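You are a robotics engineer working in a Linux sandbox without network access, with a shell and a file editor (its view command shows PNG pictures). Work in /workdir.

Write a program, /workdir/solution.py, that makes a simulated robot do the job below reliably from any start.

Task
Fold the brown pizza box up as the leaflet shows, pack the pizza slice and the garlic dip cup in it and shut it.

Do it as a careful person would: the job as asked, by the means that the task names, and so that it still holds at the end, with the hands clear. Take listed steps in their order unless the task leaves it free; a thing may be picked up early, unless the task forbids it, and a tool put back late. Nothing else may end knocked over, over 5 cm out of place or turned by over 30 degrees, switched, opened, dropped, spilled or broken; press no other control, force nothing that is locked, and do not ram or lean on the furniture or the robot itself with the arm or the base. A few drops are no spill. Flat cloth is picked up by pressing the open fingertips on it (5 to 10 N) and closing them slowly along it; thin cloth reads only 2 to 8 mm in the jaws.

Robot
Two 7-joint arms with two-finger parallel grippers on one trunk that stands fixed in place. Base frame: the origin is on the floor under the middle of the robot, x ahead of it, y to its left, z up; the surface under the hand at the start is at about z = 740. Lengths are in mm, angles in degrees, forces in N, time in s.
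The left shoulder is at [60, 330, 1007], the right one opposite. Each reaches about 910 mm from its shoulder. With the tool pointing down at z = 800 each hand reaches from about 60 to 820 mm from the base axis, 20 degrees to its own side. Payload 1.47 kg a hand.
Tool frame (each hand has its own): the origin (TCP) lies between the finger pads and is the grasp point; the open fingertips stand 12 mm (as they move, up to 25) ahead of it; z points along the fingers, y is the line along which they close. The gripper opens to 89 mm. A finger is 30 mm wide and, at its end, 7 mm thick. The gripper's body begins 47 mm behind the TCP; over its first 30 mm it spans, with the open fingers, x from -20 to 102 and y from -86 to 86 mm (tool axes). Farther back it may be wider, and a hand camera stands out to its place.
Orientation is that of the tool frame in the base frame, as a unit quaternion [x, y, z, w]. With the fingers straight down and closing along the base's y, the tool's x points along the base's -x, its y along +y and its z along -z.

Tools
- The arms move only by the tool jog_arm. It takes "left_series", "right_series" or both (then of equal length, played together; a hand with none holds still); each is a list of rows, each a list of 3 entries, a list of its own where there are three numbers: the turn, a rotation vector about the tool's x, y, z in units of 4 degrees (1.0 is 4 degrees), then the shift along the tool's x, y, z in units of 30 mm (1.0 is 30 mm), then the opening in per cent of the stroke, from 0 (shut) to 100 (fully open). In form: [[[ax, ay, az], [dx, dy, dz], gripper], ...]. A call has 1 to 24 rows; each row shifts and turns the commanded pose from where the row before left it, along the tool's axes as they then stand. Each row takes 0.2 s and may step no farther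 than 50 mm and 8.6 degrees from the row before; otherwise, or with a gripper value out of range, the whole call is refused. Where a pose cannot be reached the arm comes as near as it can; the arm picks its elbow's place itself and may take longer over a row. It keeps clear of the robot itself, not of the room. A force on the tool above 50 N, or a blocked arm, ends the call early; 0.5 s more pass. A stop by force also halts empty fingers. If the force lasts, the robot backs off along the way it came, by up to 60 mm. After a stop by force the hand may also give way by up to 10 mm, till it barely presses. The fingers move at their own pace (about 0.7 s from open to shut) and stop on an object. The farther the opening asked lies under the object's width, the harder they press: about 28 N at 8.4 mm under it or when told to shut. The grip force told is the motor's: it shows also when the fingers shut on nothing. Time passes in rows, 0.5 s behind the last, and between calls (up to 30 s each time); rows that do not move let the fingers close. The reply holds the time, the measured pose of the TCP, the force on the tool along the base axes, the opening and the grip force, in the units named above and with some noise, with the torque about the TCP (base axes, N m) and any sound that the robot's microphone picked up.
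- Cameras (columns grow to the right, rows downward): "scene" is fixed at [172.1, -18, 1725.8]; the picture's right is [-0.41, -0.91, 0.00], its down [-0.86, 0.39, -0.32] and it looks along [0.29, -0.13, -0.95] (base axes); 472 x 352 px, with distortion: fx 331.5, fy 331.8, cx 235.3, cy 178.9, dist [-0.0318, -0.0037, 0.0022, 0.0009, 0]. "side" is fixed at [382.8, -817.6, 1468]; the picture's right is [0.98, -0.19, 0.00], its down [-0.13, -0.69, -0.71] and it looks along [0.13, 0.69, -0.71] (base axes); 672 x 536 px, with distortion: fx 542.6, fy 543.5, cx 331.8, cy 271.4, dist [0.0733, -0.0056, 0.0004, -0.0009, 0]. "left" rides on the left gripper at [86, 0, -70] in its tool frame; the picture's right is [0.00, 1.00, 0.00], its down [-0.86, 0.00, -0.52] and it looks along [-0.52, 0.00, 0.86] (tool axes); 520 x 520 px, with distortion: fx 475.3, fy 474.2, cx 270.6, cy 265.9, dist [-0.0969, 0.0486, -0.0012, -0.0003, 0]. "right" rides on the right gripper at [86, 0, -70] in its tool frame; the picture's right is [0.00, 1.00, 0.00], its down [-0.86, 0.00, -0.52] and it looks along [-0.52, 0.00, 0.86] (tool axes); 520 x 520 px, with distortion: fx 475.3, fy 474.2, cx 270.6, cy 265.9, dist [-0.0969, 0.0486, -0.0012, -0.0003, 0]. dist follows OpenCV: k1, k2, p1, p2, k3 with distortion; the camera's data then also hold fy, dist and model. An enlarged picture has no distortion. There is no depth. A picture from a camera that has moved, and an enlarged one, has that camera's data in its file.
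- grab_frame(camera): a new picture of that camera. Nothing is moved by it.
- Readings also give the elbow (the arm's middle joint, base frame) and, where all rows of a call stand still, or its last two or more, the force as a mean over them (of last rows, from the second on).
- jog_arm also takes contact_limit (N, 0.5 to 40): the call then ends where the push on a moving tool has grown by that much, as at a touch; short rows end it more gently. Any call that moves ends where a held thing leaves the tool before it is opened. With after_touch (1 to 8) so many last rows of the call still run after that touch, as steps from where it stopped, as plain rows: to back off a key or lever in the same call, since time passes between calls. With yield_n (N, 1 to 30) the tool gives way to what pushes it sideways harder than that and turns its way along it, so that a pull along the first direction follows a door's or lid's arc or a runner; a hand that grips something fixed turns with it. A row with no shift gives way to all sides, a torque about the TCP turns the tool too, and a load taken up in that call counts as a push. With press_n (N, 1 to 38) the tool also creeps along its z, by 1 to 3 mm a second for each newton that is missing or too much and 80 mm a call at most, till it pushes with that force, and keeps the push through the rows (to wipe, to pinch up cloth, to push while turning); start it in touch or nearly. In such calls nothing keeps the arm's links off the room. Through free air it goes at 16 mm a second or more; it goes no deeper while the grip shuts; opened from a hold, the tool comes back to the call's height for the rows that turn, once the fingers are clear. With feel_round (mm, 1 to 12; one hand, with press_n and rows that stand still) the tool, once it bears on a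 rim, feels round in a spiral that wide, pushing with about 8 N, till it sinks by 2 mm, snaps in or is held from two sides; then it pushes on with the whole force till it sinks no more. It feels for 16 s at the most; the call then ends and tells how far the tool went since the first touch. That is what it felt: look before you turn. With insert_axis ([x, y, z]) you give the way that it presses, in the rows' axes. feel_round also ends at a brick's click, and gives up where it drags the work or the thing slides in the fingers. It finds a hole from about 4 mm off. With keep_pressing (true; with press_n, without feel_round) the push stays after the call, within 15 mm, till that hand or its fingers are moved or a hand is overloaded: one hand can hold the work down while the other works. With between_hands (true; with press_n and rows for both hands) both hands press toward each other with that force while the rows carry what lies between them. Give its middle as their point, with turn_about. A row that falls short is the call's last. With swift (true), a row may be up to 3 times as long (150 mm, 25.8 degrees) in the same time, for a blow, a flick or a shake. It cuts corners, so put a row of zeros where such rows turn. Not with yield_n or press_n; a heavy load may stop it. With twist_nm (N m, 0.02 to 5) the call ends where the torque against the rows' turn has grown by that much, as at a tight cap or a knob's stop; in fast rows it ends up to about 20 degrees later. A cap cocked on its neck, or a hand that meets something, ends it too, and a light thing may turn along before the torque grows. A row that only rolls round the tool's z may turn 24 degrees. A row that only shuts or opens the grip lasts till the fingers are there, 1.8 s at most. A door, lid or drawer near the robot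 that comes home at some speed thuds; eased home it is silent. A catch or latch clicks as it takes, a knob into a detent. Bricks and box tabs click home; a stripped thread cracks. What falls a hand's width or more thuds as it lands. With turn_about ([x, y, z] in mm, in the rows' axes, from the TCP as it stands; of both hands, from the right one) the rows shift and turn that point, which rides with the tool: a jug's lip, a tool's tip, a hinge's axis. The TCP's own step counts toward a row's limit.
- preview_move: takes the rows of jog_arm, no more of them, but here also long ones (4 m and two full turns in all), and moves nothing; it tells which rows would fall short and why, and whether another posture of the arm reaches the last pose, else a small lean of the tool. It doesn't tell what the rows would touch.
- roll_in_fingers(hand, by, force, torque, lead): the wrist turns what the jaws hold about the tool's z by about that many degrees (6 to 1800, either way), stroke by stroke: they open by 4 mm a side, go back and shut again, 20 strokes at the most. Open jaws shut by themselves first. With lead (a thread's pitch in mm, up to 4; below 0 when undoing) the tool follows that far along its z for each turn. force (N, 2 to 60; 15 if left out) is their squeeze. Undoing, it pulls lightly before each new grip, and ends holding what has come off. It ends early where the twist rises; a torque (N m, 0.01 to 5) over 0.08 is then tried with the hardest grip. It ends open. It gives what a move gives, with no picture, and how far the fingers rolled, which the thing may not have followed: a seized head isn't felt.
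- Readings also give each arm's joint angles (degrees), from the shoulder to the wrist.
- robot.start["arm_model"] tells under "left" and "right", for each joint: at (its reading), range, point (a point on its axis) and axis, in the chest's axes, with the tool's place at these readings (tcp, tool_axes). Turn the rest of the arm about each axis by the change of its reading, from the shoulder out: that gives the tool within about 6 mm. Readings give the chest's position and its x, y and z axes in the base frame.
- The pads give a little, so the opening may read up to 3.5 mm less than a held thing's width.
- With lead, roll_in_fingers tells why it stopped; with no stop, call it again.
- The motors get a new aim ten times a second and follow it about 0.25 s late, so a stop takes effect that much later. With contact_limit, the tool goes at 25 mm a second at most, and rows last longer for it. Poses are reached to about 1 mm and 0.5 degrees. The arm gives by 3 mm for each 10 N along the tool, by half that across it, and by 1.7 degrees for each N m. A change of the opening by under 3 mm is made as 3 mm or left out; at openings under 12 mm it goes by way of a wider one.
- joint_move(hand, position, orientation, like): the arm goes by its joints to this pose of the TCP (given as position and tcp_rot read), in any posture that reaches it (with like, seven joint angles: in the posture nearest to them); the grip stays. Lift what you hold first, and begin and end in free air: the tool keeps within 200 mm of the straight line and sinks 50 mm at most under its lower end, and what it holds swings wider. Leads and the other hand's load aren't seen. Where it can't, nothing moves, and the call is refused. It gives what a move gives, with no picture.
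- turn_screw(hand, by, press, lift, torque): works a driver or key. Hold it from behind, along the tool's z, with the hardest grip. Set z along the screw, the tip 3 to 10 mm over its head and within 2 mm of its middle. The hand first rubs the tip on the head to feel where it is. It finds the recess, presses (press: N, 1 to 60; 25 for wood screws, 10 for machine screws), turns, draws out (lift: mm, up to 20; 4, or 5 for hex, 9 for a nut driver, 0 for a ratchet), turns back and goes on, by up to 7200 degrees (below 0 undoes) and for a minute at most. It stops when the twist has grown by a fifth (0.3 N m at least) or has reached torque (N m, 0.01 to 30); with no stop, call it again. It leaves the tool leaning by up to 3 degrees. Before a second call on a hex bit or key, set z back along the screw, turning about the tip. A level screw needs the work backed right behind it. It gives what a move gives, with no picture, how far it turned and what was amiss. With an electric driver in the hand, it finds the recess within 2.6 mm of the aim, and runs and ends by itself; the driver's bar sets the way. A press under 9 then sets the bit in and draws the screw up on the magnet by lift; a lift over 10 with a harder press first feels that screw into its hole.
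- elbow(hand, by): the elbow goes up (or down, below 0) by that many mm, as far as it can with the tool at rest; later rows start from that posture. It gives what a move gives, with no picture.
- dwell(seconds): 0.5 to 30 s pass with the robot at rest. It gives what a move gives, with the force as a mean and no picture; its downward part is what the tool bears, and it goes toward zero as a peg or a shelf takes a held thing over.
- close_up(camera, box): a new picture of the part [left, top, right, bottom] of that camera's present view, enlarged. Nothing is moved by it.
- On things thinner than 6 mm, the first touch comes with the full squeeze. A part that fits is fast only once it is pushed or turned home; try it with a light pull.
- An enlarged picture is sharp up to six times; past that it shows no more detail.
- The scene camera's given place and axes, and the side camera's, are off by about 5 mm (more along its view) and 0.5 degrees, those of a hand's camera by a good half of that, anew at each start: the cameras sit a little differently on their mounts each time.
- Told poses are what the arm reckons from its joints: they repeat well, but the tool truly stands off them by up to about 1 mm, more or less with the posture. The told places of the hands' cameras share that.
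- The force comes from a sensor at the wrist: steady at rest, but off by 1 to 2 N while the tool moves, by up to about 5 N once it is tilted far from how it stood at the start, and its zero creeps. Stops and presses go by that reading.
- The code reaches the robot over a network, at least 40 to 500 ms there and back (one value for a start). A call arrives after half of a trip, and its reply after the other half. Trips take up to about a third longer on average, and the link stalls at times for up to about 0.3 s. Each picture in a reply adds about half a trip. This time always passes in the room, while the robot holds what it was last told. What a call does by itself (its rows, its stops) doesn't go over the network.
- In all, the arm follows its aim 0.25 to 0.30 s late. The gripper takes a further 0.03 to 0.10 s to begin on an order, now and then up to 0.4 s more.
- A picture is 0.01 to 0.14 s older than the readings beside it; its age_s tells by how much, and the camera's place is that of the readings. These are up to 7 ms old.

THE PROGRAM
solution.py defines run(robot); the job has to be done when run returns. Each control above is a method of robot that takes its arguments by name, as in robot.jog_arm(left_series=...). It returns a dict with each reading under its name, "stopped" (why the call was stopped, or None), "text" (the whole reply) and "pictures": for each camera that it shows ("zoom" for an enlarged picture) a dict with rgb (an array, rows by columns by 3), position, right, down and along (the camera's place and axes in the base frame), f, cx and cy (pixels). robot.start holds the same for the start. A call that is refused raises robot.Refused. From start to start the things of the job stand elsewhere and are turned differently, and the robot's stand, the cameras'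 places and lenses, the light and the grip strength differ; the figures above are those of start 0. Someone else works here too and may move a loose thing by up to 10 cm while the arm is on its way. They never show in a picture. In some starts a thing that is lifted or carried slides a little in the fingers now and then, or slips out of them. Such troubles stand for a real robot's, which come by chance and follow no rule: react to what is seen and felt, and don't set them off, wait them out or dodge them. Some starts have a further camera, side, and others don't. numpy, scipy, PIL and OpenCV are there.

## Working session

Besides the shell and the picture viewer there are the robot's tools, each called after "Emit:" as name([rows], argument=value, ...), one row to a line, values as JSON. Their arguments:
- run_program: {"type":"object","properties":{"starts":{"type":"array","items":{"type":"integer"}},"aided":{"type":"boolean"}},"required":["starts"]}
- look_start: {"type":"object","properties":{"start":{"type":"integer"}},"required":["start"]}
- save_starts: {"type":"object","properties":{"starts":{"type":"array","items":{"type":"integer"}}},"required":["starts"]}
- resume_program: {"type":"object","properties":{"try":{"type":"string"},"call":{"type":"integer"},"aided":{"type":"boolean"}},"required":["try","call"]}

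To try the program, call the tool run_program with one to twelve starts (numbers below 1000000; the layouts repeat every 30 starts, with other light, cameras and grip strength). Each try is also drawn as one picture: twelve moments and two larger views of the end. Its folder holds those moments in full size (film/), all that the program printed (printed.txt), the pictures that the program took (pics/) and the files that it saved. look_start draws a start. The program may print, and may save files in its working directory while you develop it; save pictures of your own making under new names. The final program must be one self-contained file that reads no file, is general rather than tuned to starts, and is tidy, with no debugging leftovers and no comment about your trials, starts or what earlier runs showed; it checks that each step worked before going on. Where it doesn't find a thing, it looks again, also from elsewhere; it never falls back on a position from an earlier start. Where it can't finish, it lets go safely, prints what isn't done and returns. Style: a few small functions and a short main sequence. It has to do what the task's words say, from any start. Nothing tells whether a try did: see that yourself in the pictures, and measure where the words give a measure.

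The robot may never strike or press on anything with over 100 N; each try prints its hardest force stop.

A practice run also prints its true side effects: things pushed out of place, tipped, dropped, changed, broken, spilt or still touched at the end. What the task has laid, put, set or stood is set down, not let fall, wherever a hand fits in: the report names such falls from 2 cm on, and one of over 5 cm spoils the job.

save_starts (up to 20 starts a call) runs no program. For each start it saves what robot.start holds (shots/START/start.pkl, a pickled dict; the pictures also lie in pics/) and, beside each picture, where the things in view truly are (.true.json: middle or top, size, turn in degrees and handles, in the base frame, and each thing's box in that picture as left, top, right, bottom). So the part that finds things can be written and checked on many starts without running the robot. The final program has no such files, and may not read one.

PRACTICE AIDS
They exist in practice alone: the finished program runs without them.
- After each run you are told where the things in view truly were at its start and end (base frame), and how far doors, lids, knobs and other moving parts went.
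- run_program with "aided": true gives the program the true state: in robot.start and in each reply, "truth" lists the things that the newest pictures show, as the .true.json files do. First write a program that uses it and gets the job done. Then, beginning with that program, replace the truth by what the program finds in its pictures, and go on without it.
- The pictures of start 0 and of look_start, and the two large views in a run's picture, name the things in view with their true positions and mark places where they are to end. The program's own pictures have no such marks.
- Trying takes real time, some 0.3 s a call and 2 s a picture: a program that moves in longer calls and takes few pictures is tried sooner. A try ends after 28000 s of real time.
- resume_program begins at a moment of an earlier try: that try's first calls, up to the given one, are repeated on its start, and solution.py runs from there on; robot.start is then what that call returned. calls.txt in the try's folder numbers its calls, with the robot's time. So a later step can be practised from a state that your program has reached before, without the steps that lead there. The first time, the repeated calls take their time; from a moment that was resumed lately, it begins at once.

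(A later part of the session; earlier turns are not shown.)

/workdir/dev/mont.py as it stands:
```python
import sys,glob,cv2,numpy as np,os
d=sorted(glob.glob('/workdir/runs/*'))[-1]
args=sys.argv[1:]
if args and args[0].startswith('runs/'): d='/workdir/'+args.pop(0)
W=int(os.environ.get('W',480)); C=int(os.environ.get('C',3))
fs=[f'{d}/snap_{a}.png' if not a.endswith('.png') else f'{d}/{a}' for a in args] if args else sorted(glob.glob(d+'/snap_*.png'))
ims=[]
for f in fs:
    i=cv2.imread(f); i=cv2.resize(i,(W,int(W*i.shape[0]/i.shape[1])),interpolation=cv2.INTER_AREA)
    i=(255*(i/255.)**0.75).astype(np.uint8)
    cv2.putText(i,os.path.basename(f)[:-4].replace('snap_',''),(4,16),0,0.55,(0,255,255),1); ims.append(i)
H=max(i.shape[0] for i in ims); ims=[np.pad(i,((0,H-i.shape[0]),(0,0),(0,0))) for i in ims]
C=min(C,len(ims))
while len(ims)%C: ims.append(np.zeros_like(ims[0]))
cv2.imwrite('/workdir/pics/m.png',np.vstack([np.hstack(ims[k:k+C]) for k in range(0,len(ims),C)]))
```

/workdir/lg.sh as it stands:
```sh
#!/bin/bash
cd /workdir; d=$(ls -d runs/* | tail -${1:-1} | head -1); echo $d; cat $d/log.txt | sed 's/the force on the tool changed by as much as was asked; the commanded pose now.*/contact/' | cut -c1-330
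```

Emit:
resume_program(try="026_start1", call=91, aided=true)

```text
start 1: the program ran to its end; ended at 211 s after 17 calls; force stops 1, the hardest at 50 N; side effects: lunch box is still touched; picture: runs/027_start1/film.png
truly, at the start (base frame, mm): brown pizza box middle [450.0, -114.0, 741.0], turned 177.0 degrees; pizza slice middle [629.0, 47.0, 750.0], turned 40.0 degrees; brown pizza box inside top [449.0, -116.0, 743.0], turned 177.0 degrees; garlic dip cup middle [530.0, 166.0, 752.0], turned -55.0 degrees; brown pizza box back wall middle [443.0, -229.0, 741.0], turned to -0.0 degrees (shut 90.0, open 0.0); brown pizza box inner wall middle [459.0, 56.0, 741.0], turned to 0.0 degrees (shut 90.0, open 0.0); brown pizza box right side middle [339.0, -108.0, 741.0], turned to 0.0 degrees (shut 90.0, open 0.0); brown pizza box right back ear middle [333.0, -223.0, 741.0], turned to 0.0 degrees (shut 90.0, open 0.0); brown pizza box wall top middle [457.0, 29.0, 741.0], turned to -0.0 degrees (shut 90.0, open 0.0); brown pizza box left side middle [560.0, -120.0, 741.0], turned to 0.0 degrees (shut 90.0, open 0.0); brown pizza box left back ear middle [554.0, -235.0, 741.0], turned to 0.0 degrees (shut 90.0, open 0.0); brown pizza box front wall middle [456.0, 2.0, 741.0], turned to -0.0 degrees (shut 90.0, open 0.0); brown pizza box right front ear middle [345.0, 9.0, 741.0], turned to -0.0 degrees (shut 90.0, open 0.0); brown pizza box lid middle [437.0, -340.0, 741.0], turned to 0.0 degrees (shut 90.0, open 0.0); brown pizza box right lid wing middle [337.0, -338.0, 741.0], turned to 0.0 degrees (shut 90.0, open 0.0); brown pizza box left front ear middle [566.0, -2.0, 741.0], turned to -0.0 degrees (shut 90.0, open 0.0)
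truly, at the end (base frame, mm): brown pizza box middle [451.0, -121.0, 741.0], turned 177.0 degrees; pizza slice middle [629.0, 47.0, 750.0], turned 40.0 degrees; brown pizza box inside top [450.0, -122.0, 743.0], turned 177.0 degrees; garlic dip cup middle [530.0, 166.0, 752.0], turned -55.0 degrees; brown pizza box back wall middle [445.0, -236.0, 741.0], turned to 0.0 degrees (shut 90.0, open 0.0); brown pizza box inner wall middle [457.0, 8.0, 808.0], turned to 3.4 degrees (shut 90.0, open 0.0); brown pizza box left side middle [539.0, -125.0, 766.0], turned to 86.1 degrees (shut 90.0, open 0.0); brown pizza box wall top middle [457.0, 3.0, 781.0], turned to 29.4 degrees (shut 90.0, open 0.0); brown pizza box right side middle [362.0, -116.0, 766.0], turned to 84.9 degrees (shut 90.0, open 0.0); brown pizza box left back ear middle [549.0, -236.0, 764.0], turned to -35.2 degrees (shut 90.0, open 0.0); brown pizza box right back ear middle [342.0, -226.0, 764.0], turned to -32.0 degrees (shut 90.0, open 0.0); brown pizza box front wall middle [456.0, -13.0, 760.0], turned to 48.7 degrees (shut 90.0, open 0.0); brown pizza box right front ear middle [395.0, -26.0, 768.0], turned to 82.7 degrees (shut 90.0, open 0.0); brown pizza box left front ear middle [514.0, -32.0, 767.0], turned to 83.8 degrees (shut 90.0, open 0.0); brown pizza box lid middle [439.0, -347.0, 742.0], turned to -0.0 degrees (shut 90.0, open 0.0); brown pizza box left lid wing middle [540.0, -355.0, 742.0], turned to -0.0 degrees (shut 90.0, open 0.0)
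truly, parts that move: brown pizza box back wall turns from 90 (shut) to 0 (open) degrees: -0 at the start, -0 to 2.7 on the way, 0 at the end; brown pizza box inner wall turns from 90 (shut) to 0 (open) degrees: 0 at the start, -4.4 to 22.6 on the way, 3.4 at the end; brown pizza box right side turns from 90 (shut) to 0 (open) degrees: 0 at the start, 0 to 155.5 on the way, 84.9 at the end; brown pizza box right back ear turns from 90 (shut) to 0 (open) degrees: 0 at the start, -61.5 to 0 on the way, -32 at the end; brown pizza box wall top turns from 90 (shut) to 0 (open) degrees: -0 at the start, -0 to 64.5 on the way, 29.4 at the end; brown pizza box left side turns from 90 (shut) to 0 (open) degrees: 0 at the start, 0 to 157.6 on the way, 86.1 at the end; brown pizza box left back ear turns from 90 (shut) to 0 (open) degrees: 0 at the start, -68 to 0.1 on the way, -35.2 at the end; brown pizza box front wall turns from 90 (shut) to 0 (open) degrees: -0 at the start, -0.1 to 88.2 on the way, 48.7 at the end
```

```bash
cd /workdir; ./lg.sh 1 | grep -v '^  z='; W=400 C=3 python3 dev/mont.py
```

```text
runs/027_start1
115          L p[-7.8 76.7 59.1] e[0.2 1.5 0.8] a0.5 F[-0.5  2.7  3.8] g45.1
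             #3 t=190.4 box[-0.  0.  1.] yaw0 tilt0  | Rs=85 Ls=86 Rfe=89 Lfe=89 fw=84 wt=32 iw=4 Rbe=-32 Lbe=-35
125          L p[-7.7 76.3 58.6] e[0.4 0.5 5. ] a0.6 F[-2.8  4.6 12.9] g42.7
             #4 t=191.6 box[1.  0.1 1. ] yaw0 tilt0  | Rs=85 Ls=86 Rfe=89 Lfe=89 fw=85 wt=33 iw=4 Rbe=-32 Lbe=-35
135          L p[-7.4 76.6 58.2] e[ 0.8 -0.4  8.8] a0.5 F[-5.2  4.7 19.6] g39.6
             #5 t=192.9 box[ 1.1 -0.9  1. ] yaw0 tilt0  | Rs=85 Ls=86 Rfe=89 Lfe=89 fw=86 wt=32 iw=4 Rbe=-32 Lbe=-35
145          L p[-7.4 76.8 58.1] e[ 0.9 -1.7 12.2] a0.9 F[-4.8  4.2 23.6] g35.5
             #6 t=194.0 box[ 1.1 -0.9  1. ] yaw0 tilt0  | Rs=85 Ls=86 Rfe=89 Lfe=89 fw=87 wt=31 iw=5 Rbe=-32 Lbe=-35
152          L p[-7.3 77.6 58.5] e[ 1.1 -2.4 14.7] a1.2 F[-6.1  4.8 29.4] g31.9
             #7 t=195.7 box[ 1.1 -0.9  1. ] yaw0 tilt0  | Rs=85 Ls=86 Rfe=89 Lfe=89 fw=88 wt=29 iw=5 Rbe=-32 Lbe=-35
w18          L p[-7.5 83.6 61.7] e[ 0.9 -1.4  8.2] a1.3 F[-1.8  2.8 17.7] g20.4
             #8 t=197.1 box[ 1.1 -0.9  1. ] yaw0 tilt0  | Rs=85 Ls=86 Rfe=89 Lfe=89 fw=88 wt=25 iw=2 Rbe=-32 Lbe=-35
w13          L p[-7.6 88.  63.3] e[0.8 0.5 3.6] a1.2 F[-0.6  3.2  9.6] g16.3
             #9 t=198.5 box[ 1.1 -0.9  1. ] yaw0 tilt0  | Rs=85 Ls=86 Rfe=89 Lfe=89 fw=87 wt=22 iw=1 Rbe=-32 Lbe=-35
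w8           L p[-7.5 90.2 63.8] e[0.9 1.  0.3] a1.0 F[1.5 1.7 3.2] g15.1
             #10 t=200.4 box[ 1.1 -0.9  2. ] yaw0 tilt0  | Rs=85 Ls=86 Rfe=89 Lfe=89 fw=86 wt=20 iw=2 Rbe=-32 Lbe=-35
w0           L p[-8.7 90.2 64.4] e[-0.3  0.9 -1. ] a1.0 F[ 0.9  1.9 -0.4] g14.9
             #11 t=201.9 box[-0.  0.  2.] yaw0 tilt0  | Rs=85 Ls=86 Rfe=89 Lfe=89 fw=87 wt=18 iw=2 Rbe=-32 Lbe=-35
pinch        L p[-8.6 90.1 64.8] e[-0.2  0.8 -0.6] a1.0 F[-0.6  1.6 -0.4] g13.9
pinch        #13 t=205.6 box[-0.  0.  2.] yaw0 tilt0  | Rs=85 Ls=86 Rfe=89 Lfe=89 fw=87 wt=17 iw=2 Rbe=-32 Lbe=-35
open         #14 t=207.7 box[ 1.1 -0.9  1. ] yaw0 tilt0  | Rs=85 Ls=86 Rfe=87 Lfe=88 fw=75 wt=25 iw=2 Rbe=-32 Lbe=-35
open         #15 t=209.1 box[ 1.1 -0.9  1. ] yaw0 tilt0  | Rs=85 Ls=86 Rfe=84 Lfe=85 fw=57 wt=28 iw=2 Rbe=-32 Lbe=-35
rolled       #17 t=210.3 box[ 1.1 -0.9  1. ] yaw0 tilt0  | Rs=85 Ls=86 Rfe=83 Lfe=84 fw=49 wt=29 iw=3 Rbe=-32 Lbe=-35
```

```bash
cd /workdir; cat dev/lib.py
```

```text
import numpy as np, cv2
from scipy.spatial.transform import Rotation as Rot
np.set_printoptions(precision=1,suppress=True,linewidth=200)
_log=open('log.txt','w')
def print(*a): _log.write(' '.join(map(str,a))+'\n'); _log.flush()
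A=lambda *a: np.array(a,float)
X,Y,Z=np.eye(3)
HANDS=('left','right')
def cs(deg): return np.cos(np.radians(deg)),np.sin(np.radians(deg))
def unit(v): v=np.asarray(v,float); return v/np.linalg.norm(v)
def axes(z,x):
    z=unit(z); x=unit(np.asarray(x,float)-z*(np.asarray(x,float)@z)); return np.c_[x,np.cross(z,x),z]
def rot(axis,deg): return Rot.from_rotvec(unit(axis)*np.radians(deg)).as_matrix()
def pose(p,R=np.eye(3)):
    T=np.eye(4); T[:3,:3]=R; T[:3,3]=p; return T
def about(point,axis,deg):
    R=rot(axis,deg); return pose(np.asarray(point,float)-R@np.asarray(point,float),R)
inv=np.linalg.inv
def between(T0,T1,t):
    w=Rot.from_matrix(T0[:3,:3].T@T1[:3,:3]).as_rotvec()
    return pose(T0[:3,3]+t*(T1[:3,3]-T0[:3,3]),T0[:3,:3]@Rot.from_rotvec(w*t).as_matrix())
def gap(T0,T1):
    return np.linalg.norm(T1[:3,3]-T0[:3,3]),np.degrees(Rot.from_matrix(T0[:3,:3].T@T1[:3,:3]).magnitude())
STROKE=88.8
def reach(w): return float(np.interp(w/STROKE,[0,.12,.25,.5,.75,1],[24.3,25,25.2,23.7,19.4,12.5]))
def facing(x,lean=0):
    """fingers down, camera toward x, body leaning away from the camera's side"""
    c,s=cs(lean); return axes(unit(x)*s-Z*c,x)
def finger(p,R,w,side=None,corner=0):
    """waypoint with a fingertip at p: pad edge of the finger lying toward side"""
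    return pose(np.asarray(p,float)-R@tip_of(R,w,side,corner),R),w
def tip_of(R,w,side=None,corner=0):
    return A(15*corner,0 if side is None else np.sign(R[:,1]@side)*w/2,reach(w))
class Bot:
    def __init__(s,robot):
        s.robot=robot; s.r=robot.start; s.B=np.eye(4); s.things={}; s.n=0
        s.cmd={h:s.meas(h) for h in HANDS}
        s.w={h:float(np.clip(s.r[h+'_grip_width'],0,STROKE)) for h in HANDS}
        s.note(s.r); s.n=0
    def note(s,r):
        s.r={**s.r,**r}; s.n+=1
        t=r.get('truth') or []
        if isinstance(t,dict): t=t.get('things',[])
        for x in t: s.things[x['name'].replace('brown pizza box ','')]=x
        s.fresh=[x['name'].replace('brown pizza box ','') for x in t]
        return r
    def meas(s,h): return pose(s.r[h+'_position'],Rot.from_quat(s.r[h+'_tcp_rot']).as_matrix())
    def local(s,h): return inv(s.B)@s.cmd[h]
    def mlocal(s,h): return inv(s.B)@s.meas(h)
    def force(s,h): return s.B[:3,:3].T@np.array(s.r[h+'_wrist_force'])
    def true_box(s):
        b=s.things['brown pizza box']; s.B=pose([b['centre'][0],b['centre'][1],740],rot(Z,b['yaw']-180)); return s.B
    def move(s,step=40,turn=8,**kw):
        """each hand: list of waypoints (pose in the box frame, opening in mm)"""
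        ways={h:kw.pop(h) for h in HANDS if h in kw}
        legs={h:[] for h in ways}
        for h,way in ways.items():
            T0,w0=s.cmd[h],s.w[h]
            for T,w in way:
                T=s.B@T; d,a=gap(T0,T); n=max(1,int(np.ceil(max(d/step,a/turn)-1e-6)))
                legs[h]+=[(between(T0,T,i/n),w0+(w-w0)*i/n) for i in range(1,n+1)]; T0,w0=T,w
        N=max(map(len,legs.values()))
        for leg in legs.values(): leg+=leg[-1:]*(N-len(leg))
        for i in range(0,N,24):
            rows={}
            for h,leg in legs.items():
                part=leg[i:i+24]; steps=[inv(a)@T for a,(T,_) in zip([s.cmd[h]]+[T for T,_ in part],part)]
                rows[h+'_series']=[[(np.degrees(Rot.from_matrix(D[:3,:3]).as_rotvec())/4).tolist(),(D[:3,3]/30).tolist(),float(np.clip(100*w/STROKE,0,100))] for D,(_,w) in zip(steps,part)]
            r=s.note(s.robot.jog_arm(**rows,**kw))
            for h,leg in legs.items():
                s.cmd[h],s.w[h]=leg[i:i+24][-1]
                if r['stopped'] or 'press_n' in kw or 'yield_n' in kw: s.cmd[h]=s.meas(h)
            for l in r['text'].split('\n'):
                if any(k in l for k in('sound','heard','short','click')): print('   >>',l[:200])
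            if r['stopped']:
                if 'changed by as much' not in r['stopped']: print('   stopped:',r['stopped'])
                break
        return r
    def go(s,h,*way,**kw): return s.move(**{h:way},**kw)
    def here(s,h,d=(0,0,0),w=None): return pose(d)@s.local(h),s.w[h] if w is None else w
    def nudge(s,h,d,**kw): return s.go(h,s.here(h,d),**kw)
    def wait(s,t): return s.note(s.robot.dwell(seconds=t))
    def show(s,tag='',hands=HANDS):
        o=f"{tag:12s}"
        for h in hands:
            e=s.B[:3,:3].T@(s.meas(h)[:3,3]-s.cmd[h][:3,3])
            o+=f" {h[0].upper()} p{s.mlocal(h)[:3,3]} e{e} a{gap(s.meas(h),s.cmd[h])[1]:.1f} F{s.force(h)} g{s.r[h+'_grip_width']:.1f}"
        print(o)
    def angles(s):
        ab={'right side':'Rs','left side':'Ls','right front ear':'Rfe','left front ear':'Lfe','front wall':'fw','wall top':'wt','inner wall':'iw','right back ear':'Rbe','left back ear':'Lbe','back wall':'bw','lid':'lid','right lid wing':'Rw','left lid wing':'Lw'}
        return ' '.join(f"{ab.get(n,n)}={s.things[n]['now']:.0f}" for n in list(ab)+[n for n in s.fresh if n not in ab] if n in s.fresh and 'now' in s.things[n] and abs(s.things[n]['now'])>0.5)
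    def state(s,tag='',cam=None):
        if cam: s.note({**s.r,**s.robot.grab_frame(camera=cam)})
        b=s.things.get('brown pizza box'); c=inv(s.B)@np.r_[b['centre'],1]
        yaw=(b['yaw']-180-np.degrees(np.arctan2(s.B[1,0],s.B[0,0]))+180)%360-180
        print(f"{tag:12s} #{s.n} t={s.r['time_s']} box{c[:3]} yaw{yaw:.0f} tilt{b['tilt']} {'' if 'brown pizza box' in s.fresh else '(stale)'} | {s.angles()}")
    def snap(s,cam,name,centre=(0,0,20),size=200):
        s.cams=getattr(s,'cams',dict(s.robot.start.get('pictures') or {}))
        c=s.cams.get(cam)
        if c is None or cam in HANDS: c=s.cams[cam]=s.note({**s.r,**s.robot.grab_frame(camera=cam)})['pictures'][cam]
        if cam in('scene','side'):
            d=(s.B@np.r_[centre,1])[:3]-c['position']; z=d@c['along']; u=c['cx']+c['f']*(d@c['right'])/z; v=c['cy']+c['f']*(d@c['down'])/z; w=size*c['f']/z
            H,W=c['rgb'].shape[:2]
            c=s.note({**s.r,**s.robot.close_up(camera=cam,box=[int(max(0,u-w)),int(max(0,v-.8*w)),int(min(W,u+w)),int(min(H,v+.8*w))])})['pictures']['zoom']
        cv2.imwrite(f'snap_{s.n:03d}{name}.png',c['rgb'][:,:,::-1])
        s.state(name)
MODEL={'left': {'at': [45.38, -10.21, -17.0, 116.02, -3.09, 73.77, -150.45], 'point': [[60.0, 330.0, 0.0], [60.0, 330.0, 0.0], [23.5, 367.0, 288.4], [69.2, 342.6, 297.3], [376.3, 173.6, 275.9], [376.3, 173.6, 275.9], [442.4, 136.2, 178.9]], 'axis': [[0.0, 0.0, -1.0], [0.7118, 0.7024, 0.0], [0.1245, -0.1261, -0.9842], [0.4785, 0.8765, -0.0518], [-0.8357, 0.4728, 0.2794], [0.4924, 0.8704, 0.0], [-0.0001, 0.0, 1.0]], 'tcp': [442.4, 136.2, 29.1]}, 'right': {'at': [83.37, -27.51, -49.19, 118.7, -20.81, 80.67, -138.89], 'point': [[60.0, -330.0, 0.0], [60.0, -330.0, 0.0], [44.4, -464.4, 259.9], [87.4, -438.8, 275.7], [368.9, -229.6, 292.1], [368.9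, -229.6, 292.1], [426.4, -179.7, 195.1]], 'axis': [[0.0, 0.0, 1.0], [-0.9933, 0.1154, 0.0], [-0.0533, -0.4588, 0.8869], [-0.5717, 0.7423, 0.3496], [0.7438, 0.6487, -0.1611], [-0.6575, 0.7535, -0.0011], [0.0015, -0.0002, -1.0]], 'tcp': [426.6, -179.7, 45.3]}}
def compliance(b,h,point):
    """3x3 give (mm/N, box frame) of a point (box frame) on the hand"""
    m=MODEL[h]; q=b.r[h+'_joint angles']; T=np.eye(4); cols=[]; p=(b.B@np.r_[point,1])[:3]
    for i in range(7):
        o=A(*m['point'][i])+A(0,0,1007); a=unit(m['axis'][i])
        cols.append(np.cross(T[:3,:3]@a,p-(T@np.r_[o,1])[:3])); T=T@about(o,a,q[i]-m['at'][i])
    J=np.array(cols).T; M=b.meas(h); z=M[:3,2]; r=p-M[:3,3]
    C=J@np.diag([.3,.9,1.6,1,0,1.8,3.2])@J.T*1e-6+.127*np.eye(3)+.116*np.outer(z,z)+19e-6*((r@r)*np.eye(3)-np.outer(r,r))
    return b.B[:3,:3].T@C@b.B[:3,:3]
```

```bash
cd /workdir; cat dev/steps.py; cat mk.sh lg.sh
```

```text
INWARD={'left':-Y,'right':Y}
def push(b,h,tip,shift,force):
    """move the tool's point tip by shift and bring the force on it to force"""
    now=(b.mlocal(h)@np.r_[tip,1])[:3]
    b.nudge(h,shift-compliance(b,h,now)@(force-b.force(h)),step=3)
def hold(b,h,x,y,N,w=44,lean=40):
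    R=facing(INWARD[h],lean); tip=tip_of(R,w,None,-1)
    b.go(h,finger([x,y,75],R,w,None,-1),finger([x,y,10],R,w,None,-1))
    F0=b.force(h)
    b.nudge(h,-20*Z,step=3,contact_limit=3)
    for k in range(4):
        F=b.force(h)-F0
        if abs(N-F[2])<3 and np.hypot(*F[:2])<2.5: break
        push(b,h,tip,0*Z,F0+Z*min(N,F[2]+16))
    b.show(f'hold{F0}',[h])
    b.go(h,*[b.here(h)]*3,press_n=N,keep_pressing=True,insert_axis=(-R[2]).tolist()); b.show('keep',[h])
def let_go(b,h):
    b.nudge(h,12*Z,step=4); b.nudge(h,20*Z); b.cmd[h]=b.meas(h); b.nudge(h,55*Z)
def lift(b,h,o,out,L,R,N,top):
    """raise a flat flap, hinged at o, by the grip of a pad on its edge"""
    o=A(*o); R=rot(np.cross(out,Z),-2)@R; tip=tip_of(R,STROKE,out,-1)
    at=lambda y,z,w=STROKE: finger(o+out*y+Z*z,R,w,out,-1)
    height=lambda: (b.mlocal(h)@np.r_[tip,1])[2]
    b.go(h,at(L+6,75),at(L+6,6)); F0=b.force(h)
    b.nudge(h,-12*Z,step=2,contact_limit=2); z0=height()
    b.nudge(h,-7*out-Z,step=3)
    for k in range(4):
        if (b.force(h)-F0)@out>N-1: break
        push(b,h,tip,-out,F0+N*out+2*Z)
    print(f' lift z0={z0:.1f} F0={F0} F={b.force(h)-F0}')
    for k in range(9):
        th=np.degrees(np.arcsin(np.clip((height()-z0)/L,0,1)))
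        if th>top: break
        (c0,s0),(c,s)=cs(th),cs(th+8*min(1,70/L)); ft=min(240,18*(th+8))/L
        push(b,h,tip,L*((c-c0)*out+(s-s0)*Z),F0+(N*c+ft*s)*out+(N*s-ft*c)*Z)
        print(f"  z={height()-z0:.1f} F={b.force(h)-F0} {b.angles()}")
        if (b.force(h)-F0)@out<2: break
    return at
def arc(a,L,r):
    c,s=cs(a)
    return (L*c+1.3*s-2,np.clip(L*s-9,2,r)) if a<=90 else (r*c+1.3*s-2,1.3+r*s-1.3*c)
def fold_side(b,sx):
    h='right'; at=lift(b,h,(86.5*sx,-25,0),sx*X,48.5,facing(Y,42),12,30)
    b.nudge(h,24*sx*X-5*Z,step=4); b.state('released'); b.true_box(); b.show('holder',['left'])
    b.go(h,at(55,2),*[at(*arc(a,48.5,40)) for a in [*range(15,135,9),140]],step=6); b.show('bent',[h]); b.state()
    for a in(148,154,160,166):
        b.go(h,at(*arc(a,48.5,40)),step=3); b.wait(1); b.show(f'bent{a}',[h]); b.state()
        if b.things['right side' if sx<0 else 'left side']['now']>149: break
    b.wait(3); b.show('bent',[h]); b.state()
    b.go(h,*[at(*arc(a,48.5,40)) for a in range(140,70,-15)],at(20,70),step=12); b.state('side')
def sides(b):
    b.move(left=[(pose([0,200,220],facing(-Y)),36)],right=[(pose([0,-150,220],facing(Y)),STROKE)])
    hold(b,'left',0,35,32,w=36,lean=42)
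    for sx in(-1,1): b.true_box(); fold_side(b,sx)
    b.nudge('right',A(0,-60,40)); let_go(b,'left'); b.state('sides')
def fold_ear(b,h,sx,sy,bend):
    R=facing(INWARD[h],25); o=A(86.5*sx,88.5*sy,0); u=-sx*X; v=sy*Y
    def at(a,w,z=36,r=35,clear=0):
        c,s=cs(a); back=5*np.clip((100-a)/20,0,1); t=1.3+clear
        return finger(o+u*(r*s-t*c-back)+v*(r*c+t*s)+Z*z,R,w,u,1)
    w=35*cs(bend)[1]+2.6; wide=lambda a: np.interp(a,[0,70,100,bend],[30,60,60,w])
    b.go(h,at(-65,30,85,r=45),at(-65,30,r=45))
    b.go(h,*[at(a,wide(a)) for a in np.linspace(-50,bend,20)],step=7); b.wait(3); b.show('ear',[h]); b.state()
    b.go(h,*[at(a,wide(a)) for a in np.linspace(bend-15,70,5)],at(70,60,85),step=12); b.state('ear')
def front_ears(b):
    b.true_box(); b.nudge('left',A(0,80,30)); hold(b,'right',0,-40,30,lean=45)
    for sx in(-1,1): b.true_box(); fold_ear(b,'left',sx,1,146)
    b.snap('left','ears')
def front_wall(b):
    h='left'; b.true_box(); R=facing(X,20)
    b.go(h,(pose([0,170,130],R),STROKE))
    at0=lift(b,h,(-14,143,0),Y,50,R,11,46); at=lambda y,*k: at0(y-51.5,*k)
    b.go(h,at(92,36),at(106,22),at(106,3),step=10); b.state('released'); b.true_box()
    if b.things['inner wall']['now']+b.things['wall top']['now']<5: raise SystemExit
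    b.go(h,*[at0(53*cs(a)[0]-4,max(3,53*cs(a)[1]-12)) for a in range(14,51,6)],at0(18,26,60),at0(4,16,30),step=6); b.show('54',[h]); b.state()
    mid=lambda a,w=0: finger([-14,91.5+48.5*cs(a)[0],16+46*cs(a)[1]],R,w,None,-1)
    b.go(h,*[mid(0)]*4); b.show('grip',[h]); b.state()
    for a0 in(0,30,60):
        b.go(h,*[mid(a) for a in range(a0+6,a0+31,6)],step=6); b.show(f'{a0+30}',[h]); b.state()
    b.wait(3); b.show('up',[h]); b.snap('left','fwup')
    b.go(h,*[b.here(h,w=STROKE)]*3); b.nudge(h,A(0,10,50)); b.state('fw rel')
def roll(b):
    h='left'; b.true_box(); R0=facing(X,20)
    def at(a,r=39):
        (c1,s1),(c,s)=cs(np.clip(a-13,25,96)),cs(a); tilt=np.interp(a,[90,150],[12,0])
        y=91.5-6*s1-r*s+1.3*c+5*np.clip((100-a)/20,0,1); z=49.8+6*c1+r*c+1.3*s
        w=50 if a<90 else np.clip((94-y)/cs(tilt)[0],9,50)
        return finger([-14,y,z],rot(X,-tilt)@R0,w,-Y,-1)
    R=rot(X,-12)@R0; p=lambda y,z: finger([-14,y,z],R,50,-Y,-1)
    b.go(h,p(160,115),p(160,72)); b.go(h,p(130,76),p(105,88),at(15),step=8)
    b.go(h,*[at(a) for a in range(25,116,10)],step=7); b.show('115',[h]); b.state()
    for a in(125,135,145,152):
        b.go(h,at(a),step=4); b.show(f'{a}',[h]); b.state()
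    tip=tip_of(R0,20,-Y,-1)
    for w in(18,13,8,0):
        z=(b.mlocal(h)@np.r_[tip,1])[2]; dz=-(b.force(h)[2]+3)*.3
        T=b.local(h).copy(); T[:3,:3]=R0; T[1,3]=94-max(w,9.5)/2; T[2,3]-=dz
        b.go(h,*[(T,w)]*3); b.show(f'w{w}',[h]); b.state()
    b.wait(3); b.show('pinch',[h]); b.snap('left','pinch')
    b.go(h,*[b.here(h,w=30)]*3); b.state('open'); b.go(h,b.here(h,w=70)); b.state('open'); b.nudge(h,80*Z); b.snap('left','rolled')
def run(robot):
    b=Bot(robot); b.true_box()
    for f in STAGES: globals()[f](b)
#!/bin/bash
cd /workdir; { cat dev/lib.py dev/steps.py; python3 -c "import sys;print('STAGES=',sys.argv[1:])" "$@"; } > solution.py; python3 -m py_compile solution.py
#!/bin/bash
cd /workdir; d=$(ls -d runs/* | tail -${1:-1} | head -1); echo $d; cat $d/log.txt | sed 's/the force on the tool changed by as much as was asked; the commanded pose now.*/contact/' | cut -c1-330
```

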